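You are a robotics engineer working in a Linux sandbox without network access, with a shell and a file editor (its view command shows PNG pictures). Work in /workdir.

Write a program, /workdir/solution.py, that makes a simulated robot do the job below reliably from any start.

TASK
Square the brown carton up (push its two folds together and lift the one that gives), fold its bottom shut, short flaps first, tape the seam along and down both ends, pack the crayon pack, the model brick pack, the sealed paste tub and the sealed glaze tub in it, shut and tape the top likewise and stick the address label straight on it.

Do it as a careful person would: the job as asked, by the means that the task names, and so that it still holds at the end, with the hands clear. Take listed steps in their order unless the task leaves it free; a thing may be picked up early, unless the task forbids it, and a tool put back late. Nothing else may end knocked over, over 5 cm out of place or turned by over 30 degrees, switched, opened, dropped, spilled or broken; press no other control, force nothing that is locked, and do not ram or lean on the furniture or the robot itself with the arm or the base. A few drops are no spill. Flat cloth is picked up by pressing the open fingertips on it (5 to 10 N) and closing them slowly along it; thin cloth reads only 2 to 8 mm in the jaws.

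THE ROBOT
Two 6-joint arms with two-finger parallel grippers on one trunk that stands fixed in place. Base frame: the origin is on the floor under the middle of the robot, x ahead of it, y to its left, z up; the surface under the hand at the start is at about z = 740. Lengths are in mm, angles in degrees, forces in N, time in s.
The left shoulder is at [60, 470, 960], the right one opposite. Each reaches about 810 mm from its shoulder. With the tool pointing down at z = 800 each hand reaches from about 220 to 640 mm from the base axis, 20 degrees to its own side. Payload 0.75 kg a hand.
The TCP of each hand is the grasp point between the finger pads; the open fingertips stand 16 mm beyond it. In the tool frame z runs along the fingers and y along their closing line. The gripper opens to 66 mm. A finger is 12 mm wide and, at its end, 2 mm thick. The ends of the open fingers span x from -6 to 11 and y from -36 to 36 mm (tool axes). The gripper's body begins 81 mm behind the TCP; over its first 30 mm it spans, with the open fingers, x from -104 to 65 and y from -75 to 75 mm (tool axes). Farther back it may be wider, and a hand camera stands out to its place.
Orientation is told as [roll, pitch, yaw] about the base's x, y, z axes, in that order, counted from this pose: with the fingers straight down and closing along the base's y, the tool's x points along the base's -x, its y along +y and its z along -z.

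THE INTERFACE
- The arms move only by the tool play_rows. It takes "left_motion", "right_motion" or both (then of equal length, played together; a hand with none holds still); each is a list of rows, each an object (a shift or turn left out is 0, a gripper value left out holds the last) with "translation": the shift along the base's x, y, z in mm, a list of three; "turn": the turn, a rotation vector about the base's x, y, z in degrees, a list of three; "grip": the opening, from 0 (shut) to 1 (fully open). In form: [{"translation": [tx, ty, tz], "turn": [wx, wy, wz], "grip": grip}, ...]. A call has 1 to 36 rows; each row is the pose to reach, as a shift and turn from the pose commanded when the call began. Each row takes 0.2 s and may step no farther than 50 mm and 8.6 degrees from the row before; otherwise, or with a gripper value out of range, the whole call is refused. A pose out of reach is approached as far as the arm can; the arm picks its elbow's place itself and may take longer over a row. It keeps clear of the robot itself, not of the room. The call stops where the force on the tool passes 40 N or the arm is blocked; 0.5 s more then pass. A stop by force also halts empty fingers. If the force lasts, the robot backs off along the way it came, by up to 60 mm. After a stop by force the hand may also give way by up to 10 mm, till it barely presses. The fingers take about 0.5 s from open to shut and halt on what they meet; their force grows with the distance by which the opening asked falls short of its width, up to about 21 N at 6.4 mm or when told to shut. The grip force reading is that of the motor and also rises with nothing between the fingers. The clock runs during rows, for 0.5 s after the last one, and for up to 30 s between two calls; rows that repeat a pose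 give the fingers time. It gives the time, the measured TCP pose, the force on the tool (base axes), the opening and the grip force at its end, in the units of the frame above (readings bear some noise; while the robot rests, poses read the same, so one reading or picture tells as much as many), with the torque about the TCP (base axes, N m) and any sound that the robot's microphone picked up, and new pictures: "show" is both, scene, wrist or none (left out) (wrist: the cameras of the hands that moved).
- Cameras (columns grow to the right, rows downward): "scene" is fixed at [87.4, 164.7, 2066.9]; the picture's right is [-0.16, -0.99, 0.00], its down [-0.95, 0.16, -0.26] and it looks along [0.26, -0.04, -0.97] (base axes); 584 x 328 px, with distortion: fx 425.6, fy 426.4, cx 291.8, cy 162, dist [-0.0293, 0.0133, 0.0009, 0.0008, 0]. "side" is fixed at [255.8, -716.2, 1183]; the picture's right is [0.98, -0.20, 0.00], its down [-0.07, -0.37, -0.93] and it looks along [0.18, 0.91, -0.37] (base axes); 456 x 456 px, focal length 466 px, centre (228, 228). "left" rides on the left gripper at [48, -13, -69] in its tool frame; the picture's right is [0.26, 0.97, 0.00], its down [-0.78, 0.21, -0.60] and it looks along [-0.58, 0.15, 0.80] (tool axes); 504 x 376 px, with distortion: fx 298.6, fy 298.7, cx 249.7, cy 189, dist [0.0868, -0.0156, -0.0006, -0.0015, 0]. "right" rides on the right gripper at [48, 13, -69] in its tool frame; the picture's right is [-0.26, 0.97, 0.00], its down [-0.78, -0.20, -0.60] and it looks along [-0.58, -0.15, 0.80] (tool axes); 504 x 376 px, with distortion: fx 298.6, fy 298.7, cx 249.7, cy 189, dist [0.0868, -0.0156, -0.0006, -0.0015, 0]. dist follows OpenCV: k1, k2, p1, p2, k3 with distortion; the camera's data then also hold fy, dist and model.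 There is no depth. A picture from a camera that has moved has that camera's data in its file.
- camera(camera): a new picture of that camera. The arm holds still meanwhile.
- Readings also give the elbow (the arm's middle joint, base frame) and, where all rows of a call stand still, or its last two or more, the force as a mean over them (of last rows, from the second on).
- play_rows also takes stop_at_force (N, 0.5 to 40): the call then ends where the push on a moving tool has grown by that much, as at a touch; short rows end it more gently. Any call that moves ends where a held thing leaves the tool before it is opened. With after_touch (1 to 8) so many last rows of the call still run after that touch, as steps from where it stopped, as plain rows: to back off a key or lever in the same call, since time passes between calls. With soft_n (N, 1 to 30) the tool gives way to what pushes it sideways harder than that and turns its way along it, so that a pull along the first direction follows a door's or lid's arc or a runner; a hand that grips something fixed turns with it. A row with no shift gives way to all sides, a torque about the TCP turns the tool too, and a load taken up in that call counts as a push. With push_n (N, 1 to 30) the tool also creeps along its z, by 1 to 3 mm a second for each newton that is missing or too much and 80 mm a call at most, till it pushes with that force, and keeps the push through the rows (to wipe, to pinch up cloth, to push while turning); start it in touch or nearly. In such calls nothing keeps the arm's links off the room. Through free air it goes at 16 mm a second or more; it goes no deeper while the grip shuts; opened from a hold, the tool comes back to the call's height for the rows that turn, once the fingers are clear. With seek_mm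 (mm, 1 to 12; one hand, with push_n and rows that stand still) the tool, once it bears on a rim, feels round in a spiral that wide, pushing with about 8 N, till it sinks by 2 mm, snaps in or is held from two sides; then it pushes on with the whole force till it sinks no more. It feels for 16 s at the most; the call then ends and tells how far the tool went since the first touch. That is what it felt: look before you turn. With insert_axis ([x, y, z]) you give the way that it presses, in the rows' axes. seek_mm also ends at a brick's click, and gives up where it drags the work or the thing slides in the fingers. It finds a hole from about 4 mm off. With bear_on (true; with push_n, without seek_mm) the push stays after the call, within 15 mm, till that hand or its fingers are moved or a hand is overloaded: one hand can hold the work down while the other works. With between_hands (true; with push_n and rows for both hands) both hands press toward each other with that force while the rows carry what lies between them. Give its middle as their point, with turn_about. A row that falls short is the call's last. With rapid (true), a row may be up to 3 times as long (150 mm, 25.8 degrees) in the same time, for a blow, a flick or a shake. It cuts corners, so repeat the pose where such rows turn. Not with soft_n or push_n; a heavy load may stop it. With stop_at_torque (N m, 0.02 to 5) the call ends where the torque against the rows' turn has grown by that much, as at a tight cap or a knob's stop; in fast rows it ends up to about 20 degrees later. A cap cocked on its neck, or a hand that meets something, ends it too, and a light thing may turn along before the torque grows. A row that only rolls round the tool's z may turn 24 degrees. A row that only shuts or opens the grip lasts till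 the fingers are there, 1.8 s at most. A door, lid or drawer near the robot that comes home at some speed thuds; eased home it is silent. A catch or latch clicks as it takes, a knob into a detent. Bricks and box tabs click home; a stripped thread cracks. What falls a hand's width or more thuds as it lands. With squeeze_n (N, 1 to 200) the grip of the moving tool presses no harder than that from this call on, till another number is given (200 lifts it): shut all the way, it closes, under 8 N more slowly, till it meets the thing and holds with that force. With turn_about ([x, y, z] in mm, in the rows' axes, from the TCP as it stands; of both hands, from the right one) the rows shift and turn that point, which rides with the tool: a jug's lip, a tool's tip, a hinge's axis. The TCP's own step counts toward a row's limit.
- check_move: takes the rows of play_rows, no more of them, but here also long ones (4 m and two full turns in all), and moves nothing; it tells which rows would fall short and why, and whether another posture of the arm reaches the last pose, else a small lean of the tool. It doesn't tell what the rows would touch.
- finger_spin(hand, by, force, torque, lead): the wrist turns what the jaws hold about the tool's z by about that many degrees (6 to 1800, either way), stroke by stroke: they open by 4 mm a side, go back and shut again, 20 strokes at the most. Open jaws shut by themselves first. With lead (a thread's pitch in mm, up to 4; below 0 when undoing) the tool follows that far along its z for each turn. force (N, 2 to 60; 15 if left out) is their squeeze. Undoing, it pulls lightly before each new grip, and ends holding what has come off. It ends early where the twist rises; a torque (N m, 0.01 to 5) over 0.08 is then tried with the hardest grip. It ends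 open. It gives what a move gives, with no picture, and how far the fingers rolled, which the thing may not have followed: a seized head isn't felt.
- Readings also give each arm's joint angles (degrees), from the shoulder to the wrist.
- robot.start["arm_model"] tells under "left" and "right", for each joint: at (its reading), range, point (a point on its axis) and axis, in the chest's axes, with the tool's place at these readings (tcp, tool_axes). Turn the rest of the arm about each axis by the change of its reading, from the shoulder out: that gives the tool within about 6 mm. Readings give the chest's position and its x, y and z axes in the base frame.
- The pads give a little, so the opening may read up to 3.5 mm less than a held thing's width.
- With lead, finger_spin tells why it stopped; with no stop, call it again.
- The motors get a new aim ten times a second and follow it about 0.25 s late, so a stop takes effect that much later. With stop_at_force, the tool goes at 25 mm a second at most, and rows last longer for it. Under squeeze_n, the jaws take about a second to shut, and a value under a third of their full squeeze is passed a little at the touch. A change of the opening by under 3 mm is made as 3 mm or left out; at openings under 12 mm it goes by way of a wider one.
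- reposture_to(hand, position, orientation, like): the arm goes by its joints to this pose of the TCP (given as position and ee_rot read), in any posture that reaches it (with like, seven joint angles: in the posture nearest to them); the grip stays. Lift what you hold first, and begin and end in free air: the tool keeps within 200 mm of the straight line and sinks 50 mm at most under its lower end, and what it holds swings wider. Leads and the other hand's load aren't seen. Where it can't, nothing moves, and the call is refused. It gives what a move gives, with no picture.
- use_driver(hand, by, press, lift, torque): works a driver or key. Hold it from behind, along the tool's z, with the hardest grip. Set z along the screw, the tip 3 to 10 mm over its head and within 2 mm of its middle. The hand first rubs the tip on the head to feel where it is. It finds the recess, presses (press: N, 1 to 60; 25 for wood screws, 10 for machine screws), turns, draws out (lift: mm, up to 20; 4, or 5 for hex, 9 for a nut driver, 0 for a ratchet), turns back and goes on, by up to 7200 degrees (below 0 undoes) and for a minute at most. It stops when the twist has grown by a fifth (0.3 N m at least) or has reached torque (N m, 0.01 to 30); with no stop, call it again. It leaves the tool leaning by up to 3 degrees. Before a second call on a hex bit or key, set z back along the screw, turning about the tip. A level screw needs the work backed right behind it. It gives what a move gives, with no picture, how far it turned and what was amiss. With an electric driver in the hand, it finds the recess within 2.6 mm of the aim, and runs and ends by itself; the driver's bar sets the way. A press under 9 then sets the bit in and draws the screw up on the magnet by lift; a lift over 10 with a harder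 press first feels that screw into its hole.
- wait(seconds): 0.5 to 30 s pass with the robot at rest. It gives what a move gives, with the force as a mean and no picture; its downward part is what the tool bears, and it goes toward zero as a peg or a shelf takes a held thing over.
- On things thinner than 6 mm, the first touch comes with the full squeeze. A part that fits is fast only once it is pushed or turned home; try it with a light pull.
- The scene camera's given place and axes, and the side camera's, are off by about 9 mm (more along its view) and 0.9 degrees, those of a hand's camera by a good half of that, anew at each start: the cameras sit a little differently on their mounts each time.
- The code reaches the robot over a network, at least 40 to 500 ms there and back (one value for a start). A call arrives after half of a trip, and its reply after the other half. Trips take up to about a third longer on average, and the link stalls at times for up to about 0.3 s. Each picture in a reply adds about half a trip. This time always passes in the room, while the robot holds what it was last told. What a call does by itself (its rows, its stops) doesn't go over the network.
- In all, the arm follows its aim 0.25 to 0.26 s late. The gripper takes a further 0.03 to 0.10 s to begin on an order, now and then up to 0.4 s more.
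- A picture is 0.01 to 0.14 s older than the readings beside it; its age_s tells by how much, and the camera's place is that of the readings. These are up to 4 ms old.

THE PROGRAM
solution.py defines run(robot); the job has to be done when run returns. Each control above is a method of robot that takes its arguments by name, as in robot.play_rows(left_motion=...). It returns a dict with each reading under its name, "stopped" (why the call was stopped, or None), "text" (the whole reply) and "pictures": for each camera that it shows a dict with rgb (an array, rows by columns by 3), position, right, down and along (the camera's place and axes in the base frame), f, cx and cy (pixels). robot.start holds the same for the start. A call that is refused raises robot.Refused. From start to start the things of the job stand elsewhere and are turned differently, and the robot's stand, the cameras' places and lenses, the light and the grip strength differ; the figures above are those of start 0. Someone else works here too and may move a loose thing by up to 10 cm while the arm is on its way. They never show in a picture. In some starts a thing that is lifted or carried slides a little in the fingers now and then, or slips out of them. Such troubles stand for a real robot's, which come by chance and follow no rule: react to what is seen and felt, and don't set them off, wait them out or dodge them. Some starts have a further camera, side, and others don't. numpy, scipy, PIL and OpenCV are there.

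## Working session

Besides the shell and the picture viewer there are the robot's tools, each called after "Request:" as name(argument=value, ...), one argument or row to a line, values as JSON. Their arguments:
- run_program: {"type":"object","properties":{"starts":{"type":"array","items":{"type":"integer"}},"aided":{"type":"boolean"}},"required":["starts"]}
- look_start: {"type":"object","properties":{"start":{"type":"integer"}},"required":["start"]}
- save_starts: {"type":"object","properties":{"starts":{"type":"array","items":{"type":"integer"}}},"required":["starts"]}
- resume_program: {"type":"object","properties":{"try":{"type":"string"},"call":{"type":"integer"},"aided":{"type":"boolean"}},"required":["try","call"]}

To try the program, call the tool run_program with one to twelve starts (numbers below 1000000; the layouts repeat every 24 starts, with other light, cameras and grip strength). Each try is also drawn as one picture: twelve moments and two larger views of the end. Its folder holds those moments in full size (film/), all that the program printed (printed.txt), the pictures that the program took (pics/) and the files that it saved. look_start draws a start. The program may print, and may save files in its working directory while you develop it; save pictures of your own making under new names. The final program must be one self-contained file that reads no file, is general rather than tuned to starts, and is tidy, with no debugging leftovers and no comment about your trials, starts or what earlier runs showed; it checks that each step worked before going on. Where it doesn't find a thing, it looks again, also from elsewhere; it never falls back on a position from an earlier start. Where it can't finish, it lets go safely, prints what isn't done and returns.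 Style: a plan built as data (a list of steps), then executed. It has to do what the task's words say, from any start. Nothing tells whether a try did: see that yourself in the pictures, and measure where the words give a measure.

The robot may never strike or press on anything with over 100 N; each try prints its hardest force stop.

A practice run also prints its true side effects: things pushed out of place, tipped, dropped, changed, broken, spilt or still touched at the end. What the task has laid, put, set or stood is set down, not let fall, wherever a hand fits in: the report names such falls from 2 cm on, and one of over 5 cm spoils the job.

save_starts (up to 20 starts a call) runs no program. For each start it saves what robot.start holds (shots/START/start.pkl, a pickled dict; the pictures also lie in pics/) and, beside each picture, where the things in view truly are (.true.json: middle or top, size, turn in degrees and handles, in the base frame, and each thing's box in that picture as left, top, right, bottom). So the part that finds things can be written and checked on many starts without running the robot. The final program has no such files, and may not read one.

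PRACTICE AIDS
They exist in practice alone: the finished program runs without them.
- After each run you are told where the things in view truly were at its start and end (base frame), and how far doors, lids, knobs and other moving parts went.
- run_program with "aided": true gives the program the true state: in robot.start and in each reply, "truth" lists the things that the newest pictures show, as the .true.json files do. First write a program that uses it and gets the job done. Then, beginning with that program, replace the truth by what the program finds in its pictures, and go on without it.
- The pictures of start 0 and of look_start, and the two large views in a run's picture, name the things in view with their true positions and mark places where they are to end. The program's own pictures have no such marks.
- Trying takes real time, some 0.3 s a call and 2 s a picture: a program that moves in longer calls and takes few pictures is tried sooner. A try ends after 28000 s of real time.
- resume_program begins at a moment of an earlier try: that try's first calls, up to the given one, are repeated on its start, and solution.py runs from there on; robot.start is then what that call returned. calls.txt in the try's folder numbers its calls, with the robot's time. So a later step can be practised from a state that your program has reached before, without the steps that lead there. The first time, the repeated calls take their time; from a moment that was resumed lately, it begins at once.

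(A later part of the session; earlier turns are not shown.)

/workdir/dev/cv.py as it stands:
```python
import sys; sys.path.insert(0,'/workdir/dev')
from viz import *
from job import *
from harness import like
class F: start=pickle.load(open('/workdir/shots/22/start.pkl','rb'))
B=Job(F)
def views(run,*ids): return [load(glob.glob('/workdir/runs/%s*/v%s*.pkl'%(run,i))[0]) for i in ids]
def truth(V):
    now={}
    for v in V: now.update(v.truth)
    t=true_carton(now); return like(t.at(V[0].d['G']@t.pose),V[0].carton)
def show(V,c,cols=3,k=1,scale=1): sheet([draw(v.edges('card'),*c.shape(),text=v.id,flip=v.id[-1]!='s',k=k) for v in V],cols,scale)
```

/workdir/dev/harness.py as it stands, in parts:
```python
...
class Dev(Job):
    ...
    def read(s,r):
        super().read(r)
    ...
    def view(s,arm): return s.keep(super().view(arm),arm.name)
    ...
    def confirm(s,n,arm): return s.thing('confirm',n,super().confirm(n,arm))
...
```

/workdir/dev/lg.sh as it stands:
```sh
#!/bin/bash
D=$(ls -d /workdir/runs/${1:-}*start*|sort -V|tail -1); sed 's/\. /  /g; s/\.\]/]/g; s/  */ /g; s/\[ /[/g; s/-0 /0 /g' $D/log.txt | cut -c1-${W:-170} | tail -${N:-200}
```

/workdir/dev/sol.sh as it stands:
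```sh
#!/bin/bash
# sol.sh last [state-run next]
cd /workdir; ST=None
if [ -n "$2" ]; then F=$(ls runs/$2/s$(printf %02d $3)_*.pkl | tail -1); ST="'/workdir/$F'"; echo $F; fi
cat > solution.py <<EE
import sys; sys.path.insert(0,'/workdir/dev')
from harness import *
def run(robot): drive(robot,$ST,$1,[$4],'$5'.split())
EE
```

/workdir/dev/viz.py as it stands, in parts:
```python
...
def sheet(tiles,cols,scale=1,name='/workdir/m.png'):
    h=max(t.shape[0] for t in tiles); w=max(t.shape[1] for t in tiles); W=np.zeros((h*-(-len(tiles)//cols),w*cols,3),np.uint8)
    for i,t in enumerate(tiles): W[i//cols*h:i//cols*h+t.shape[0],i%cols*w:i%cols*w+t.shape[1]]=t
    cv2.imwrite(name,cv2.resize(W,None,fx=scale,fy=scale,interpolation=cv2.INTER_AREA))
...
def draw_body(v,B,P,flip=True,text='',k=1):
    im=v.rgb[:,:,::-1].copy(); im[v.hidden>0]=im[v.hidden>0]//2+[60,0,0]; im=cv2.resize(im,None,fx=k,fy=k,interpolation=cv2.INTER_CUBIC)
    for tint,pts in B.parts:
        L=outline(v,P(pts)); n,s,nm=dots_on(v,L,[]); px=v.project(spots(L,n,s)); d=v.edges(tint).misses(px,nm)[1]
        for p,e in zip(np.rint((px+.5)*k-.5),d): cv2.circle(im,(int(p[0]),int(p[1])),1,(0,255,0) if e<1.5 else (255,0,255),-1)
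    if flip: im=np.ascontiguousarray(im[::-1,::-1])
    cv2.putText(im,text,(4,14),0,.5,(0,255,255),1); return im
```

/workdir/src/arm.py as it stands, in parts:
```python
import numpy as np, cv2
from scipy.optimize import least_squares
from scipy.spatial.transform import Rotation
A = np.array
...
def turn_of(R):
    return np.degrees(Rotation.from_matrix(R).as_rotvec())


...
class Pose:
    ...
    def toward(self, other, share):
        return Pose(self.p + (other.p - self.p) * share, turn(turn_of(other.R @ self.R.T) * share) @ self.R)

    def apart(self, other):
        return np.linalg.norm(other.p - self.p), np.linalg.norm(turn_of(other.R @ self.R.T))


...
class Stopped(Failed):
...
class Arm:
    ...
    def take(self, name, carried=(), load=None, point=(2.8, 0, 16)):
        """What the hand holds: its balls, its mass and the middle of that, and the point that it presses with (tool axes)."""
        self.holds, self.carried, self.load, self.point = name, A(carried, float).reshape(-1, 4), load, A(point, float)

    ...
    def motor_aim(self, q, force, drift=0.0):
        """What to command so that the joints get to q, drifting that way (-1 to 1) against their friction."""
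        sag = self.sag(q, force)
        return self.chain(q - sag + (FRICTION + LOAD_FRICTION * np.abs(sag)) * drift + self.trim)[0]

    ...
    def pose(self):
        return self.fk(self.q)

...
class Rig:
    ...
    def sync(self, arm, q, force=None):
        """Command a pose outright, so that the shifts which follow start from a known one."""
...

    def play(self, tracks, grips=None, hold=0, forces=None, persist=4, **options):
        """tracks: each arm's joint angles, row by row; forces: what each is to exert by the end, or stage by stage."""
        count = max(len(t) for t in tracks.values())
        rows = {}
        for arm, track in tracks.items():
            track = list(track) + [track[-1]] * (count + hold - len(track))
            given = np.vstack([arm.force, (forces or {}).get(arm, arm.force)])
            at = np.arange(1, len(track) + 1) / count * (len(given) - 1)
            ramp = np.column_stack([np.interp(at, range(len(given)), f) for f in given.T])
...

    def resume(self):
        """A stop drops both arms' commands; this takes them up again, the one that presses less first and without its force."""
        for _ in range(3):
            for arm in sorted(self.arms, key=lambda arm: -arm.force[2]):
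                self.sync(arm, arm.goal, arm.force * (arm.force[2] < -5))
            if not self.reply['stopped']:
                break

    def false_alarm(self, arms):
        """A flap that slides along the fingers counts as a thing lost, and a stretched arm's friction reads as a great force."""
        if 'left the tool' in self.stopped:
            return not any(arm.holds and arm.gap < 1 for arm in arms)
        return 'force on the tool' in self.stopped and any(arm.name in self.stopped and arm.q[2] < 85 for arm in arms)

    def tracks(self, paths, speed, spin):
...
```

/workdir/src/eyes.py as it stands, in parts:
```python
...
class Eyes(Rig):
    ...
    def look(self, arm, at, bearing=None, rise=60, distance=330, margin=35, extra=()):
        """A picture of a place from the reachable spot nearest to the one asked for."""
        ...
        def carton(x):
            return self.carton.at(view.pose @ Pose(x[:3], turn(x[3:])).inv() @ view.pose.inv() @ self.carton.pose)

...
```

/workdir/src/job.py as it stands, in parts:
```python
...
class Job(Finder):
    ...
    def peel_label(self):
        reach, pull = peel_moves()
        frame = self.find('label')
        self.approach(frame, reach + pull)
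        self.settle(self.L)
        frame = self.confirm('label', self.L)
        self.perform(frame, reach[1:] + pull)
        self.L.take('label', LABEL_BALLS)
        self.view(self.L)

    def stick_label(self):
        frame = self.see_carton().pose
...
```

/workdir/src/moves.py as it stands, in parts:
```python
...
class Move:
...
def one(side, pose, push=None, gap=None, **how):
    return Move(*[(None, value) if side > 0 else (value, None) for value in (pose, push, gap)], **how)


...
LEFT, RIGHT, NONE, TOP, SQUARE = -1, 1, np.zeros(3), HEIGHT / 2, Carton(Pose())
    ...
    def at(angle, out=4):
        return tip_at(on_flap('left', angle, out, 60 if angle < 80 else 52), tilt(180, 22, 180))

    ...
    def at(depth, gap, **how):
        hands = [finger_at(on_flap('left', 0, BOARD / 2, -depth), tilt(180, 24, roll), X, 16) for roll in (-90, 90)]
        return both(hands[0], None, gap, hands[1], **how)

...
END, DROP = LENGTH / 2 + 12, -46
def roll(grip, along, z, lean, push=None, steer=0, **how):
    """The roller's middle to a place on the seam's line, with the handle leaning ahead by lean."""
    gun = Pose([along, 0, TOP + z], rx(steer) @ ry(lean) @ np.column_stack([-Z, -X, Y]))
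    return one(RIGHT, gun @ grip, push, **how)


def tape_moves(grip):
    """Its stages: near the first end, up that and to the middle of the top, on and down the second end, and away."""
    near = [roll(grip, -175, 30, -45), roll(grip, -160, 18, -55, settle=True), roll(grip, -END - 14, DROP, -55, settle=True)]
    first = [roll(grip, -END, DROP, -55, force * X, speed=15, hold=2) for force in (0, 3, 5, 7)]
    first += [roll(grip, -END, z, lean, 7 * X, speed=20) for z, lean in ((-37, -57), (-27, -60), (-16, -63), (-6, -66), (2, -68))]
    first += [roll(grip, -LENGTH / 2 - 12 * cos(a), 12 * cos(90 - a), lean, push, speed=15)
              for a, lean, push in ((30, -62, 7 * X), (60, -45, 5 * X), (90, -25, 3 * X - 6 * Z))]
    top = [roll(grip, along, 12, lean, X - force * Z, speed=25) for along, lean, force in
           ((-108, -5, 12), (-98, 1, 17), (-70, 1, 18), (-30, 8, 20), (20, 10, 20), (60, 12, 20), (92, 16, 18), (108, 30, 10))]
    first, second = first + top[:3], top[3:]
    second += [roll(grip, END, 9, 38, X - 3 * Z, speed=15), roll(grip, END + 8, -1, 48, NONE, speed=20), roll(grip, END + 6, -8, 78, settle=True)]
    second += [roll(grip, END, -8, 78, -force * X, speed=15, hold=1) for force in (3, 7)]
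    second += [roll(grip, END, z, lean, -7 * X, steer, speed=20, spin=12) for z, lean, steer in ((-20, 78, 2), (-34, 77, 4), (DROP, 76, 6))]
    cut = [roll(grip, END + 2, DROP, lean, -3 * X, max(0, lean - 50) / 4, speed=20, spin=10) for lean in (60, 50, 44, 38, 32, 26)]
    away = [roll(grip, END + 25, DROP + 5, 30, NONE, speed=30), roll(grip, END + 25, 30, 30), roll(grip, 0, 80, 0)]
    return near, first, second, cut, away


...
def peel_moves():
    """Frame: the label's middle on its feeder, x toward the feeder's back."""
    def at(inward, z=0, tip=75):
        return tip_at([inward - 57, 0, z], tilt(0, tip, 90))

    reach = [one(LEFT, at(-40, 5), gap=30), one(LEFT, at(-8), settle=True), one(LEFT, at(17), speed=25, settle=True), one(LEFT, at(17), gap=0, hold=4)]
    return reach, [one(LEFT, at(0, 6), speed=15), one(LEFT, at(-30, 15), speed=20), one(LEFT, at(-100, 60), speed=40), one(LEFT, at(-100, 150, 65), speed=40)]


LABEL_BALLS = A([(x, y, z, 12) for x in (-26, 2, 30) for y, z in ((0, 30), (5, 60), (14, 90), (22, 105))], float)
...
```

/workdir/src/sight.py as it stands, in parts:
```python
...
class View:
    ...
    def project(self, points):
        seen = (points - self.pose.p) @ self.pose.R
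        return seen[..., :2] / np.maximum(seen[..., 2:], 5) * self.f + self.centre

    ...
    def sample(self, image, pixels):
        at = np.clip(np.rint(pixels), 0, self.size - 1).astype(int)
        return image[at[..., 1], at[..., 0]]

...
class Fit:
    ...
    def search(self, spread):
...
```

Request:
resume_program(
  try="084_start22",
  call=926,
  aided=true,
)

```text
start 22: the program ran to its end; ended at 1976 s after 197 calls; force stops 1, the hardest at 40 N; side effects: none; picture: runs/085_start22/film.png
truly, at the start (base frame, mm): crayon pack middle [305.0, 290.0, 758.0], turned -90.0 degrees; brown carton inside top [350.0, -10.0, 818.0], turned -90.0 degrees; model brick pack middle [395.0, 200.0, 765.0], turned -90.0 degrees; sealed paste tub middle [395.0, 310.0, 768.0], turned -90.0 degrees; sealed glaze tub middle [305.0, 182.0, 767.0], turned -90.0 degrees; address label middle [529.0, 245.0, 815.0], turned -90.0 degrees; label feeder middle [555.0, 245.0, 777.0], turned -90.0 degrees; brown carton left bottom flap middle [310.0, 25.0, 748.0], turned to 0.0 degrees (shut 90.0, open 0.0); brown carton front bottom flap middle [306.0, -10.0, 742.0], turned to 0.0 degrees (shut 90.0, open 0.0); brown carton left wall middle [395.0, 25.0, 748.0], turned to 2.0 degrees (shut 90.0, open 0.0); order parts board middle [350.0, 250.0, 744.0], turned -90.0 degrees; brown carton back wall middle [395.0, -160.0, 751.0], turned to 178.0 degrees (shut 90.0, open 0.0); brown carton back bottom flap middle [306.0, -160.0, 751.0], turned to 0.0 degrees (shut 90.0, open 0.0); brown carton left top flap middle [480.0, 25.0, 748.0], turned to 0.0 degrees (shut 90.0, open 0.0); brown carton front top flap middle [484.0, -10.0, 742.0],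 turned to 0.0 degrees (shut 90.0, open 0.0); brown carton right bottom flap middle [310.0, -195.0, 744.0], turned to -0.0 degrees (shut 90.0, open 0.0)
truly, at the end (base frame, mm): brown carton middle [480.0, -81.0, 792.0], turned -67.0 degrees; address label middle [529.0, 245.0, 815.0], turned -90.0 degrees; order parts board middle [350.0, 250.0, 744.0], turned -90.0 degrees; label feeder middle [555.0, 245.0, 777.0], turned -90.0 degrees; brown carton right top flap middle [438.0, -181.0, 838.0], turned to 91.5 degrees (shut 90.0, open 0.0); brown carton right wall middle [454.0, -216.0, 792.0], turned to 88.4 degrees (shut 90.0, open 0.0); red tape gun middle [424.0, -400.0, 769.0], turned 1.0 degrees; brown carton left wall middle [366.0, -10.0, 792.0], turned to 88.4 degrees (shut 90.0, open 0.0); brown carton back top flap middle [375.0, -130.0, 843.0], turned to 90.0 degrees (shut 90.0, open 0.0); brown carton front top flap middle [445.0, -96.0, 843.0], turned to 90.4 degrees (shut 90.0, open 0.0); brown carton left top flap middle [382.0, -45.0, 837.0], turned to 93.3 degrees (shut 90.0, open 0.0); brown carton back wall middle [340.0, -145.0, 792.0], turned to 91.6 degrees (shut 90.0, open 0.0); brown carton back bottom flap middle [375.0, -130.0, 742.0], turned to 90.0 degrees (shut 90.0, open 0.0); carton leaflet middle [755.0, -85.0, 873.0], turned -90.0 degrees; folded t-shirt middle [420.0, -663.0, 771.0], turned -89.0 degrees; folded t-shirt middle [429.0, -658.0, 750.0], turned -91.0 degrees
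truly, parts that move: brown carton left bottom flap turns from 90 (shut) to 0 (open) degrees: 0 at the start, 0 to 89.7 on the way, 89.7 at the end; brown carton front bottom flap turns from 90 (shut) to 0 (open) degrees: 0 at the start, 0 to 90 on the way, 90 at the end; brown carton left wall turns from 90 (shut) to 0 (open) degrees: 2 at the start, 2 to 88.5 on the way, 88.4 at the end; brown carton back wall turns from 90 (shut) to 0 (open) degrees: 178 at the start, 91.5 to 178 on the way, 91.6 at the end; brown carton back bottom flap turns from 90 (shut) to 0 (open) degrees: 0 at the start, 0 to 90.1 on the way, 90 at the end; brown carton left top flap turns from 90 (shut) to 0 (open) degrees: 0 at the start, 0 to 154.1 on the way, 93.3 at the end; brown carton front top flap turns from 90 (shut) to 0 (open) degrees: 0 at the start, -4 to 90.5 on the way, 90.4 at the end; brown carton right bottom flap turns from 90 (shut) to 0 (open) degrees: -0 at the start, -0 to 89.7 on the way, 89.7 at the end
```

```bash
cd /workdir; dev/lg.sh
```

```text
25 fold_long_flaps @926
 carton 0953l [413 -123 792] 112 open 89 [92 89 43 90] share 0.66/316 err [-1.1 0.4 -0.1 -0.1 0 0 ] 0 [92 91 43 90]
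 carton 0967r [414 -124 792] 112 open 88 [90 90 92 88] share 0.66/311 err [-0.1 -0.8 -0.1 -0.1 0 0.1] 0 [92 91 90 90]
26 fetch_gun @968
 find tape gun 974 [563 -457 769] err [1.4 2.5 0 0.7]
 confirm tape gun 978 [562 -458 769] err [0.6 1.5 0 0.4]
27 tape @983
 camera [0.2 2.1 -0.2] [-0.1 -0.1 -0.1]
 grip 988 pitch 1.1 [-0.8 -1.9 0.3] share 0.63/50 err [-1.2 0.3 -2.1] [-2.4 0.1 -2.4]
 992 want [-160 0 18] -55 read [-162 -1 17] -55 true [-162 -2 17] -54 st-1 g21.9 c [1 -1 0] [0 0 -0] 88 [92 91 90 90]
 camera [0.2 2.1 -0.3] [-0.1 -0.1 -0.1]
 grip 993 pitch 0.9 [0.8 -3.3 -0.3] share 0.70/62 err [-2.4 0.8 -2.7] [-4 0.4 -3.1]
 997 want [-139 0 -46] -55 read [-140 1 -47] -55 true [-138 1 -47] -54 st0 g21.9 c [1 -1 0] [0 0 -0] 88 [92 91 90 90]
 999 want [-125 0 -46] -55 read [-127 0 -46] -55 true [-126 -1 -48] -53 st0 g21.9 c [1 -1 0] [0 0 -0] 88 [92 91 90 90]
 1001 want [-125 0 -46] -55 read [-127 0 -47] -55 true [-126 -1 -47] -54 st0 g21.9 c [1 -1 0] [0 0 -0] 88 [92 91 90 90]
 1003 want [-125 0 -46] -55 read [-127 0 -47] -55 true [-126 -1 -49] -53 st0 g21.9 rip c [1 -1 0] [0 0 -0] 88 [92 91 90 90]
 1005 want [-125 0 -46] -55 read [-126 0 -46] -55 true [-126 -1 -47] -54 st0 g21.9 c [1 -1 0] [0 0 -0] 88 [92 91 90 90]
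 1007 want [-125 0 -37] -57 read [-125 1 -42] -55 true [-125 0 -47] -53 st0 g21.9 c [1 -1 0] [0 0 -0] 88 [92 91 90 90]
 1009 want [-125 0 -27] -60 read [-124 2 -33] -58 true [-126 3 -40] -55 st1 g22.1 rip c [1 -1 0] [0 0 -0] 88 [92 91 90 90]
 1011 want [-125 0 -16] -63 read [-125 0 -21] -61 true [-125 0 -26] -59 st1 g22.1 c [1 -1 0] [0 0 -0] 88 [92 91 90 90]
 1013 want [-125 0 -6] -66 read [-125 0 -14] -63 true [-125 1 -20] -61 st1 g22.1 rip c [1 -1 0] [0 0 -0] 88 [92 91 90 90]
 1015 want [-125 0 2] -68 read [-125 1 -7] -66 true [-125 1 -13] -63 st1 g22.1 c [1 -1 0] [0 0 -0] 88 [92 91 90 90]
 1017 want [-124 0 6] -62 read [-112 2 15] -64 true [-112 3 10] -61 st2 g21.9 rip c [1 -1 0] [0 0 -0] 88 [92 91 90 90]
 1019 want [-119 0 10] -45 read [-107 4 15] -47 true [-109 7 11] -45 st2 g21.9 c [1 -1 0] [0 0 -0] 88 [92 91 90 90]
 1021 want [-113 0 12] -25 read [-104 4 12] -26 true [-104 7 11] -25 st2 g21.9 c [1 -1 0] [0 0 -0] 88 [92 91 90 90]
 1023 want [-108 0 12] -5 read [-102 3 11] -6 true [-99 11 12] -6 st3 g21.9 c [1 -1 -0] [0 0 -0] 88 [92 91 90 90]
 1025 want [-98 0 12] 1 read [-100 2 12] 2 true [-96 10 12] 1 st3 g21.9 c [1 -1 0] [0 0 -0] 88 [92 91 90 90]
 1027 want [-70 0 12] 1 read [-82 1 12] 3 true [-79 10 12] 3 st3 g21.9 rip c [1 -1 0] [0 0 -0] 88 [93 92 90 90]
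 1029 want [-70 0 12] 1 read [-81 1 12] 3 true [-80 11 11] 3 st4 g21.9 c [1 -1 0] [0 0 -0] 88 [93 92 90 90]
 1037 want [-70 0 12] 1 read [-80 1 12] 3 true [-78 10 12] 3 st3 g21.9 c [1 -1 0] [0 0 -0] 88 [93 92 90 90]
 1039 want [-70 0 12] 1 read [-80 1 12] 3 true [-77 12 12] 3 st4 g21.9 c [1 -1 0] [0 0 -0] 88 [93 92 90 90]
 1041 want [-70 0 12] 1 read [-80 1 12] 3 true [-77 11 12] 3 st3 g21.9 c [1 -1 0] [0 0 -0] 88 [93 92 90 90]
 1043 want [-30 0 12] 8 read [-41 0 12] 10 true [-40 9 11] 10 st3 g21.9 rip, rip c [1 -1 0] [0 0 -0] 88 [93 92 90 90]
 1045 want [20 0 12] 10 read [11 0 12] 11 true [10 12 11] 12 st5 g21.9 rip, rip c [1 -1 0] [0 0 -0] 88 [94 92 90 90]
 1047 want [60 0 12] 12 read [50 -1 12] 14 true [49 10 12] 14 st4 g21.9 rip c [1 -1 0] [0 0 -0] 88 [94 92 90 90]
 1049 want [92 0 12] 16 read [89 0 12] 16 true [87 11 11] 16 st4 g21.9 rip c [1 -1 0] [0 0 -0] 88 [94 92 90 90]
 1051 want [108 0 12] 30 read [123 6 5] 26 true [120 16 4] 27 st4 g21.9 rip c [1 -1 0] [0 0 -0] 88 [94 92 90 90]
 1053 want [125 0 9] 38 read [137 5 0] 34 true [134 15 0] 35 st4 g21.9 c [1 -1 0] [0 0 -0] 88 [94 92 90 90]
 1055 want [133 0 -1] 48 read [137 1 -4] 46 true [135 10 -5] 47 st4 g21.9 c [1 -1 0] [0 0 -0] 88 [94 92 90 90]
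 1059 want [131 0 -8] 78 read [131 0 -13] 79 true [126 9 -12] 80 st3 g21.9 c [1 -1 0] [0 0 -0] 88 [94 92 90 90]
 STOP 1060 stopped in row 4 (right hand): the force on the tool passed its limit at 40 N (the readings are from after the stop); the commanded pose is now the me
 1064 want [125 0 -8] 78 read [129 1 -10] 78 true [126 12 -11] 78 st3 g21.9 rip c [1 -1 0] [0 0 -0] 88 [94 92 90 90]
 1066 want [125 0 -8] 78 read [128 1 -7] 78 true [126 14 -11] 78 st3 g21.9 c [1 -1 0] [0 0 -0] 88 [94 92 90 90]
 1068 want [125 0 -20] 78 read [127 0 -13] 79 true [126 12 -16] 79 st4 g21.9 c [1 -1 0] [0 0 -0] 88 [94 92 90 90]
 1070 want [125 0 -34] 77 read [127 0 -24] 79 true [125 9 -28] 78 st4 g21.9 rip c [1 -1 0] [0 0 -0] 88 [94 92 90 90]
 1072 want [125 0 -46] 76 read [127 0 -36] 78 true [125 6 -40] 77 st4 g21.9 c [1 -1 0] [0 0 -0] 88 [94 92 90 90]
 1074 want [127 0 -46] 60 read [126 0 -39] 62 true [126 11 -43] 61 st5 g21.9 c [1 -1 0] [0 0 -0] 88 [94 92 90 90]
 1076 want [127 0 -46] 50 read [126 1 -40] 52 true [130 14 -45] 50 st4 g21.9 c [1 -1 0] [0 0 -0] 88 [94 92 90 90]
 1078 want [127 0 -46] 44 read [125 1 -41] 46 true [127 14 -45] 45 st4 g21.9 c [1 -1 0] [0 0 -0] 88 [94 92 90 90]
 1080 want [127 0 -46] 38 read [125 1 -42] 40 true [128 15 -45] 39 st4 g21.9 snap c [1 -1 0] [0 0 -0] 88 [94 92 90 90]
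 1082 want [150 0 -41] 30 read [147 -1 -41] 31 true [150 13 -43] 30 st4 g21.9 c [1 -1 0] [0 0 -0] 88 [94 92 90 90]
 1084 want [150 0 -41] 30 read [147 -1 -40] 31 true [150 13 -43] 30 st4 g21.9 c [1 -1 0] [0 0 -0] 88 [93 92 90 90]
 1088 want [150 0 30] 30 read [148 -1 31] 30 true [152 12 28] 29 st4 g21.9 c [1 -1 0] [0 0 -0] 88 [93 92 90 90]
 1090 want [0 0 80] 0 read [-2 3 80] 1 true [4 12 80] -1 st3 g21.9 c [1 -1 0] [0 0 -0] 88 [93 92 90 90]
28 put_gun_back @1090
29 check_tape @1097
 carton 1101l [414 -124 792] 112 open 88 [90 90 90 90] share 0.49/434 err [-1 -0.4 0.1 0 0 -0.1] 0 [93 92 90 90]
 tape [np.float64(0.73), np.float64(0.72), np.float64(0.7), np.float64(0.71), np.float64(0.66), np.float64(0.64), np.float64(0.6), np.float64(0.61), np.float64(0.61), np.
30 peel_label @1112
 find label 1118 [540 232 815] err [-0.4 0.2 0 0.2]
FAILED @1122 Failed('the label is no longer where it was') peel_label:432 confirm:72 confirm:55
```

```bash
cd /workdir; ls runs/085_start22/v11* | sed 's/.*\/v//; s/.pkl//' | tr '\n' ' '; python3 - <<'E'
import sys; sys.path.insert(0,'/workdir/dev')
from cv import *
V=views('085','1109','1112','1118','1122')
T=[]
for v in V[:2]:
    F=v.carton.pose
    s,n=np.meshgrid(np.arange(175,-175,-.7),np.arange(-80,80,.7)); e=np.maximum(np.abs(s)-LENGTH/2,0)
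    P=F(np.stack([np.clip(s,-LENGTH/2,LENGTH/2),n,TOP-e],-1)); im=np.ascontiguousarray(v.sample(v.rgb,v.project(P))[:,:,::-1])
    for k in(-24,24): cv2.line(im,(0,int((k+80)/.7)),(20,int((k+80)/.7)),(255,0,0),1); cv2.line(im,(240,int((k+80)/.7)),(260,int((k+80)/.7)),(255,0,0),1); cv2.line(im,(480,int((k+80)/.7)),(500,int((k+80)/.7)),(255,0,0),1)
    T.append(im)
for v in V[2:]: T.append(draw_body(v,THINGS['label'],V[3].d['places']['label']))
sheet(T,2,1)
E
```

```text
1101l 1105r 1106s 1109l 1112r 1115l 1118l 1122l 1123s 
```

View /workdir/m.png

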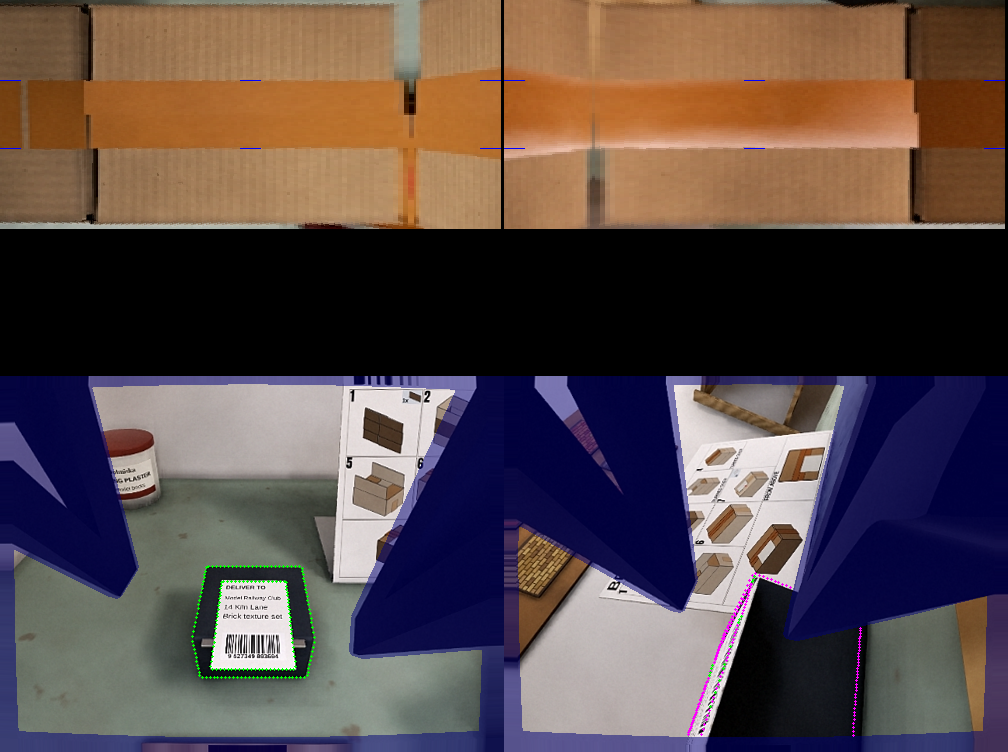

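```bash
cd /workdir; python3 - <<'E'
p='src/moves.py'; s=open(p).read()
s=s.replace("reach = [one(LEFT, at(-40, 5), gap=30), one(LEFT, at(-8), settle=True),","reach = [one(LEFT, at(-45, 70), gap=30), one(LEFT, at(-30, 3)), one(LEFT, at(-8), settle=True),")
open(p,'w').write(s)
p='src/job.py'; s=open(p).read()
s=s.replace("""        self.L.take('label', LABEL_BALLS)
        self.view(self.L)
""","""        self.L.take('label', LABEL_BALLS)
        self.view(self.L)
        self.look(self.R, self.L.pose([0, 0, 60]), rise=60, distance=400)
""")
open(p,'w').write(s)
E
dev/sol.sh 99 085_start22 30 31 "left right"
```

```text
runs/085_start22/s30_1112.pkl
```

Request:
resume_program(
  try="085_start22",
  call=1112,
  aided=true,
)

```text
start 22: the program ran to its end; ended at 1988 s after 19 calls; force stops 1, the hardest at 40 N; side effects: parcel left board was pushed out of place; carton front top is still touched; picture: runs/086_start22/film.png
truly, at the start (base frame, mm): crayon pack middle [305.0, 290.0, 758.0], turned -90.0 degrees; brown carton inside top [350.0, -10.0, 818.0], turned -90.0 degrees; model brick pack middle [395.0, 200.0, 765.0], turned -90.0 degrees; sealed paste tub middle [395.0, 310.0, 768.0], turned -90.0 degrees; sealed glaze tub middle [305.0, 182.0, 767.0], turned -90.0 degrees; address label middle [529.0, 245.0, 815.0], turned -90.0 degrees; label feeder middle [555.0, 245.0, 777.0], turned -90.0 degrees; brown carton left bottom flap middle [310.0, 25.0, 748.0], turned to 0.0 degrees (shut 90.0, open 0.0); brown carton front bottom flap middle [306.0, -10.0, 742.0], turned to 0.0 degrees (shut 90.0, open 0.0); brown carton left wall middle [395.0, 25.0, 748.0], turned to 2.0 degrees (shut 90.0, open 0.0); order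 parts board middle [350.0, 250.0, 744.0], turned -90.0 degrees; brown carton back wall middle [395.0, -160.0, 751.0], turned to 178.0 degrees (shut 90.0, open 0.0); brown carton back bottom flap middle [306.0, -160.0, 751.0], turned to 0.0 degrees (shut 90.0, open 0.0); brown carton left top flap middle [480.0, 25.0, 748.0], turned to 0.0 degrees (shut 90.0, open 0.0); brown carton front top flap middle [484.0, -10.0, 742.0], turned to 0.0 degrees (shut 90.0, open 0.0); brown carton right bottom flap middle [310.0, -195.0, 744.0], turned to -0.0 degrees (shut 90.0, open 0.0)
truly, at the end (base frame, mm): brown carton middle [385.0, 129.0, 792.0], turned -55.0 degrees; crayon pack middle [291.0, 125.0, 757.0], turned 124.0 degrees; brown carton inside top [322.0, 85.0, 748.0], turned -55.0 degrees; model brick pack middle [364.0, 84.0, 763.0], turned 35.0 degrees; address label middle [529.0, 245.0, 815.0], turned -90.0 degrees; label feeder middle [555.0, 245.0, 777.0], turned -90.0 degrees; order parts board middle [343.0, 319.0, 744.0], turned -98.0 degrees; brown carton front top flap middle [356.0, 109.0, 855.0], turned to 72.3 degrees (shut 90.0, open 0.0); brown carton left top flap middle [282.0, 145.0, 838.0], turned to 91.3 degrees (shut 90.0, open 0.0); brown carton left wall middle [259.0, 175.0, 792.0], turned to 88.4 degrees (shut 90.0, open 0.0); red tape gun middle [439.0, -399.0, 769.0], turned 0.0 degrees; brown carton right top flap middle [365.0, 23.0, 840.0], turned to 88.1 degrees (shut 90.0, open 0.0); brown carton back top flap middle [284.0, 54.0, 870.0], turned to 45.0 degrees (shut 90.0, open 0.0); brown carton back bottom flap middle [293.0, 60.0, 742.0], turned to 89.9 degrees (shut 90.0, open 0.0); brown carton right wall middle [387.0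, -8.0, 792.0], turned to 88.4 degrees (shut 90.0, open 0.0); brown carton back wall middle [262.0, 38.0, 793.0], turned to 91.6 degrees (shut 90.0, open 0.0)
truly, parts that move: brown carton left bottom flap turns from 90 (shut) to 0 (open) degrees: 0 at the start, 0 to 89.7 on the way, 89.7 at the end; brown carton front bottom flap turns from 90 (shut) to 0 (open) degrees: 0 at the start, 0 to 90 on the way, 90 at the end; brown carton left wall turns from 90 (shut) to 0 (open) degrees: 2 at the start, 2 to 88.5 on the way, 88.4 at the end; brown carton back wall turns from 90 (shut) to 0 (open) degrees: 178 at the start, 91.5 to 178 on the way, 91.6 at the end; brown carton back bottom flap turns from 90 (shut) to 0 (open) degrees: 0 at the start, 0 to 90 on the way, 89.9 at the end; brown carton left top flap turns from 90 (shut) to 0 (open) degrees: 0 at the start, 0 to 91.8 on the way, 91.3 at the end; brown carton front top flap turns from 90 (shut) to 0 (open) degrees: 0 at the start, -4 to 90.4 on the way, 72.3 at the end; brown carton right bottom flap turns from 90 (shut) to 0 (open) degrees: -0 at the start, -0 to 89.7 on the way, 89.7 at the end
```

```bash
cd /workdir; dev/lg.sh; ls runs/086_start22/v1* | sed 's/.*\/v//; s/.pkl//' | tr '\n' ' '
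```

```text
30 peel_label @1112
 find label 1118 [540 232 815] err [-0.6 0.1 0 0.1]
 confirm label 1124 [537 235 815] err [-3.7 3.3 0 -0.2]
 STOP 1128 stopped in row 5 (left hand): the force on the tool passed its limit at 40 N (the readings are from after the stop); the commanded pose is now the mea
FAILED @1130 Stopped('stopped in row 5 (left hand): the force on the tool passed its limit at 40 N (the readings are from after the stop); the commanded pose is now the m
1115l 1118l 1124l 1131s 
```

```bash
cd /workdir; python3 - <<'E'
p='src/arm.py'; s=open(p).read()
a=s.index("    def play("); b=s.index("    def resume(")
s=s[:a]+'''    def rows_for(self, tracks, hold, forces):
        """Each arm's joint angles, force and motor aim, from where it is on, in steps that the robot accepts."""
        count, rows = max(len(t) for t in tracks.values()), {}
        for arm, track in tracks.items():
            track = list(track) + [track[-1]] * (count + hold - len(track))
            given = np.vstack([arm.force, forces.get(arm, arm.force)])
            at = np.arange(1, len(track) + 1) / count
            rows[arm], drift = [(arm.goal, arm.force, arm.aim)], np.zeros(6)
            for q, force in zip(track, np.column_stack([np.interp(at, (0, 1), f) for f in given.T])):
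                drift = np.clip(drift + (q - rows[arm][-1][0]) / .06, -1, 1)
                rows[arm].append((q, force, arm.motor_aim(q, force, drift)))
            arm.drift = np.where(drift == 0, arm.drift, drift)
        for i in range(count + hold, 0, -1):
            parts = int(max(max(A(r[i - 1][2].apart(r[i][2])) / [44, 7.8]) for r in rows.values())) + 1
            for r in rows.values():
                (q0, _, aim0), (q, force, aim) = r[i - 1:i + 1]
                r[i:i] = [(q0 + (q - q0) * k / parts, force, aim0.toward(aim, k / parts)) for k in range(1, parts)]
        return rows

    def send(self, aims, grips=()):
        call = {}
        for arm, poses in aims.items():
            grip = {'grip': float(np.clip(grips[arm] / 66, 0, 1))} if arm in grips else {}
            call[arm.name + '_motion'] = [dict(translation=(aim.p - arm.aim.p).tolist(), turn=turn_of(aim.R @ arm.aim.R.T).tolist(), **grip) for aim in poses]
        self.read(self.robot.play_rows(**call))
        for arm, poses in aims.items():
            arm.aim = poses[-1]
        self.stopped = self.reply['stopped']
        self.sounds += ''.join(line for line in self.reply['text'].splitlines() if line.startswith('heard'))

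    def take_up_friction(self, arm, track):
        """A loaded, stretched arm's friction would read as a blow if it all came within one call."""
        steps = np.diff([arm.goal] + list(track), axis=0)
        if arm.load and arm.goal[2] < 80 and (steps * steps[0] >= 0)[:, 1:3].all() and steps.any():
            self.send({arm: [arm.motor_aim(arm.goal, arm.force, .9 * np.clip(steps.sum(0) / .06, -1, 1))]})

    def play(self, tracks, grips=(), hold=0, forces=None, persist=4):
        """tracks: each arm's joint angles, row by row; forces: what each is to exert by the end."""
        self.sounds = ''
        for arm, track in tracks.items():
            self.take_up_friction(arm, track)
        rows = self.rows_for(tracks, hold, forces or {})
        done, count = 1, len(rows[arm])
        while done < count:
            end = min(count, done + 34)
            for arm in rows:
                end = next((i for i in range(done + 1, end) if arm.aim.apart(rows[arm][i][2])[1] > 165), end)
            aims = {}
            for arm in rows:
                arm.goal, arm.force, last = rows[arm][end - 1]
                aims[arm] = [row[2] for row in rows[arm][done:end]] + [last, arm.motor_aim(arm.goal, arm.force)]
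            self.send(aims, grips)
            if not self.stopped:
                done = end
            elif persist and self.false_alarm(rows):
                done = min(done + int(self.stopped.split()[3]) - 1, count - 1)
                for arm in rows:
                    arm.goal, arm.force, _ = rows[arm][done - 1]
                self.resume()
                persist -= 1
            else:
                for arm in self.arms if 'measured one' in self.stopped else rows:
                    arm.force, arm.trim = np.zeros(3), np.zeros(6)
                    self.sync(arm, arm.q)
                raise Stopped(self.stopped)

'''+s[b:]
open(p,'w').write(s)
p='src/moves.py'; s=open(p).read()
s=s.replace("roll(grip, END + 6, -8, 78, settle=True)","roll(grip, END + 6, -8, 78)")
open(p,'w').write(s)
p='src/job.py'; s=open(p).read()
s=s.replace("""        frame = self.confirm('label', self.L)
""","""        self.confirm('label', self.L)
""")
open(p,'w').write(s)
E
dev/sol.sh 99 085_start22 27 31 "left right"
```

```text
runs/085_start22/s27_983.pkl
```

```bash
cd /workdir; python3 - <<'E'
p='src/arm.py'; s=open(p).read()
s=s.replace("""                done = min(done + int(self.stopped.split()[3]) - 1, count - 1)
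""","""                row = re.search(r'in row (\\d+)', self.stopped)
                done = min(done + int(row[1]) - 1 if row else end, end - 1)
""").replace("import numpy as np, cv2\n","import re\n\nimport cv2\nimport numpy as np\n")
open(p,'w').write(s)
E
grep -n "row = re" -A2 src/arm.py
```

```text
289:                row = re.search(r'in row (\d+)', self.stopped)
290-                done = min(done + int(row[1]) - 1 if row else end, end - 1)
291-                for arm in rows:
```

Request:
resume_program(
  try="085_start22",
  call=983,
  aided=true,
)

```text
start 22: the program ran to its end; ended at 2105 s after 245 calls; force stops 0; side effects: none; picture: runs/087_start22/film.png
truly, at the start (base frame, mm): crayon pack middle [305.0, 290.0, 758.0], turned -90.0 degrees; brown carton inside top [350.0, -10.0, 818.0], turned -90.0 degrees; model brick pack middle [395.0, 200.0, 765.0], turned -90.0 degrees; sealed paste tub middle [395.0, 310.0, 768.0], turned -90.0 degrees; sealed glaze tub middle [305.0, 182.0, 767.0], turned -90.0 degrees; address label middle [529.0, 245.0, 815.0], turned -90.0 degrees; label feeder middle [555.0, 245.0, 777.0], turned -90.0 degrees; brown carton left bottom flap middle [310.0, 25.0, 748.0], turned to 0.0 degrees (shut 90.0, open 0.0); brown carton front bottom flap middle [306.0, -10.0, 742.0], turned to 0.0 degrees (shut 90.0, open 0.0); brown carton left wall middle [395.0, 25.0, 748.0], turned to 2.0 degrees (shut 90.0, open 0.0); order parts board middle [350.0, 250.0, 744.0], turned -90.0 degrees; brown carton back wall middle [395.0, -160.0, 751.0], turned to 178.0 degrees (shut 90.0, open 0.0); brown carton back bottom flap middle [306.0, -160.0, 751.0], turned to 0.0 degrees (shut 90.0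, open 0.0); brown carton left top flap middle [480.0, 25.0, 748.0], turned to 0.0 degrees (shut 90.0, open 0.0); brown carton front top flap middle [484.0, -10.0, 742.0], turned to 0.0 degrees (shut 90.0, open 0.0); brown carton right bottom flap middle [310.0, -195.0, 744.0], turned to -0.0 degrees (shut 90.0, open 0.0)
truly, at the end (base frame, mm): brown carton middle [480.0, -81.0, 792.0], turned -67.0 degrees; address label middle [381.0, -123.0, 845.0], turned -156.0 degrees; red tape gun middle [426.0, -399.0, 769.0], turned 1.0 degrees; brown carton right top flap middle [438.0, -181.0, 839.0], turned to 90.0 degrees (shut 90.0, open 0.0); order parts board middle [350.0, 250.0, 744.0], turned -90.0 degrees; brown carton right wall middle [454.0, -216.0, 792.0], turned to 88.4 degrees (shut 90.0, open 0.0); brown carton back top flap middle [375.0, -130.0, 843.0], turned to 90.0 degrees (shut 90.0, open 0.0); brown carton back wall middle [340.0, -145.0, 792.0], turned to 91.6 degrees (shut 90.0, open 0.0); folded t-shirt middle [420.0, -663.0, 771.0], turned -89.0 degrees; folded t-shirt middle [429.0, -658.0, 750.0], turned -91.0 degrees; brown carton front top flap middle [444.0, -96.0, 843.0], turned to 90.3 degrees (shut 90.0, open 0.0); brown carton back bottom flap middle [375.0, -130.0, 742.0], turned to 90.0 degrees (shut 90.0, open 0.0); label feeder middle [555.0, 245.0, 777.0], turned -90.0 degrees; brown carton left top flap middle [382.0, -45.0, 838.0], turned to 91.7 degrees (shut 90.0, open 0.0)
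truly, parts that move: brown carton left bottom flap turns from 90 (shut) to 0 (open) degrees: 0 at the start, 0 to 89.7 on the way, 89.7 at the end; brown carton front bottom flap turns from 90 (shut) to 0 (open) degrees: 0 at the start, 0 to 90.1 on the way, 90 at the end; brown carton left wall turns from 90 (shut) to 0 (open) degrees: 2 at the start, 2 to 88.5 on the way, 88.4 at the end; brown carton back wall turns from 90 (shut) to 0 (open) degrees: 178 at the start, 91.5 to 178 on the way, 91.6 at the end; brown carton back bottom flap turns from 90 (shut) to 0 (open) degrees: 0 at the start, 0 to 90 on the way, 90 at the end; brown carton left top flap turns from 90 (shut) to 0 (open) degrees: 0 at the start, 0 to 93.6 on the way, 91.7 at the end; brown carton front top flap turns from 90 (shut) to 0 (open) degrees: 0 at the start, -4 to 90.5 on the way, 90.3 at the end; brown carton right bottom flap turns from 90 (shut) to 0 (open) degrees: -0 at the start, -0 to 89.7 on the way, 89.7 at the end
```

```bash
cd /workdir; dev/lg.sh | grep -v "heard: rip"; ls runs/087_start22/v1* | sed 's/.*\/v//; s/.pkl//' | tr '\n' ' '
```

```text
27 tape @983
 camera [0.1 1.9 -0.2] [-0.1 -0.1 -0.1]
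 grip 988 pitch 1.2 [-0.9 -2 0.3] share 0.63/50 err [-1.3 0.2 -2 ] [-2.5 -0.1 -2.3]
 camera [0 1.8 -0.3] [-0.1 -0.1 -0.1]
 grip 992 pitch 0.8 [0.7 -2.9 -0.8] share 0.66/58 err [-2.7 1.6 -1.7] [-4.3 1.4 -3.1]
 1045 heard: snap
28 put_gun_back @1051
29 check_tape @1058
 carton 1062l [413 -124 792] 112 open 88 [90 90 90 90] share 0.48/422 err [-1.5 -0.7 0.1 0 0 0 ] 0 [93 92 90 90]
 tape [np.float64(0.74), np.float64(0.7), np.float64(0.71), np.float64(0.67), np.float64(0.64), np.float64(0.63), np.float64(0.6), np.float64(0.61), np.float64(0.61), np.
30 peel_label @1073
 find label 1079 [540 232 815] err [-0.5 0.1 0 0.1]
 confirm label 1085 [537 233 815] err [-3.8 0.4 0 -0.2]
31 stick_label @1101
 carton 1104r [414 -124 792] 112 open 88 [90 90 90 90] share 0.47/271 err [-0.8 -0.8 -0.1 0 0 -0.1] 0 [93 92 90 90]
 1113 l[18 34 137][0 -1 0] g0 c [0 -1 0] [0 0 0] 88 [93 92 90 90]
 1117 l[18 34 114][0 0 0] g0 c [0 -1 0] [0 0 0] 88 [93 92 90 90]
 1121 l[26 34 97][0 1 2] g0 c [0 -1 0] [0 0 0] 88 [93 92 90 90]
 1125 l[36 34 77][0 -1 0] g0 c [0 -1 0] [0 0 0] 88 [93 91 90 90]
 1129 l[40 34 62][0 -2 1] g0 c [1 -1 -0] [0 0 0] 88 [93 91 90 90]
 1133 l[40 34 56][-1 -1 2] g0 c [0 -1 -0] [0 0 0] 88 [93 91 90 90]
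 1140 r[-37 34 64][0 0 0] g40 c [0 -1 0] [0 0 0] 88 [92 91 90 90]
 1144 r[-37 34 54][0 0 1] g40 c [0 -1 0] [0 0 0] 88 [92 91 90 90]
 1148 r[-37 34 54][-1 1 -0] g40 c [0 -1 0] [0 0 0] 88 [92 91 90 90]
 1152 l[40 34 59][-1 -3 3] g8 c [1 -1 0] [0 0 0] 88 [92 91 90 90]
 1156 l[62 34 60][-1 0 4] g8 c [1 -1 0] [0 0 0] 88 [92 90 90 90]
 1160 l[110 34 64][-1 0 1] g8 c [1 -1 0] [0 0 0] 88 [92 90 90 90]
 1164 l[170 34 112][1 -2 -0] g8 c [1 -1 0] [0 0 0] 88 [92 90 90 90]
 1170 r[-37 34 66][-1 0 -1] g40 c [1 -1 0] [0 0 0] 88 [92 90 90 90]
 1174 r[-16 34 62][0 -1 0] g40 c [1 -1 0] [0 0 0] 88 [92 90 90 90]
 1178 r[-16 34 54][0 2 -0] g40 c [1 -1 0] [0 0 0] 88 [92 90 90 90]
 1182 r[-16 34 66][0 0 0] g40 c [1 -1 0] [0 0 0] 88 [92 90 90 90]
 1186 r[5 34 62][0 1 -0] g40 c [1 -1 0] [0 0 0] 88 [92 90 90 90]
 1190 r[5 34 54][-1 2 -0] g40 c [1 -1 0] [0 0 0] 88 [92 90 90 90]
 1194 r[5 34 66][0 0 1] g40 c [1 -1 0] [0 0 0] 88 [92 90 90 90]
 1198 r[27 34 62][0 1 -0] g40 c [1 -1 0] [0 0 0] 88 [92 90 90 90]
 1202 r[27 34 54][0 1 -0] g39 c [1 -1 0] [0 0 0] 88 [92 90 90 90]
 1206 r[27 34 66][1 0 -1] g40 c [1 -1 0] [0 0 0] 88 [92 90 90 90]
 1210 r[51 34 62][0 1 -0] g40 c [1 -1 0] [0 0 0] 88 [92 90 90 90]
 1214 r[51 34 54][0 1 -0] g40 c [1 -1 0] [0 0 0] 88 [92 90 90 90]
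 1218 r[51 34 66][1 0 1] g40 c [1 -1 0] [0 0 0] 88 [92 90 90 90]
 1222 r[25 34 134][0 1 -1] g40 c [1 -1 0] [0 0 0] 88 [92 90 90 90]
32 park @1226
1062l 1066r 1067s 1070l 1073r 1076l 1079l 1085l 1098l 1101r 1104r 1105s 1111s 1112l 1113r 1115s 1116l 1117r 1119s 1120l 1121r 1123s 1124l 1125r 1127s 1128l 1129r 1131s 1132l 1133r 1138s 1139l 1140r 1142s 1143l 1144r 1146s 1147l 1148r 1150s 1151l 1152r 1154s 1155l 1156r 1158s 1159l 1160r 1162s 1163l 1164r 1168s 1169l 1170r 1172s 1173l 1174r 1176s 1177l 1178r 1180s 1181l 1182r 1184s 1185l 1186r 1188s 1189l 1190r 1192s 1193l 1194r 1196s 1197l 1198r 1200s 1201l 1202r 1204s 1205l 1206r 1208s 1209l 1210r 1212s 1213l 1214r 1216s 1217l 1218r 1220s 1221l 1222r 1226r 
```

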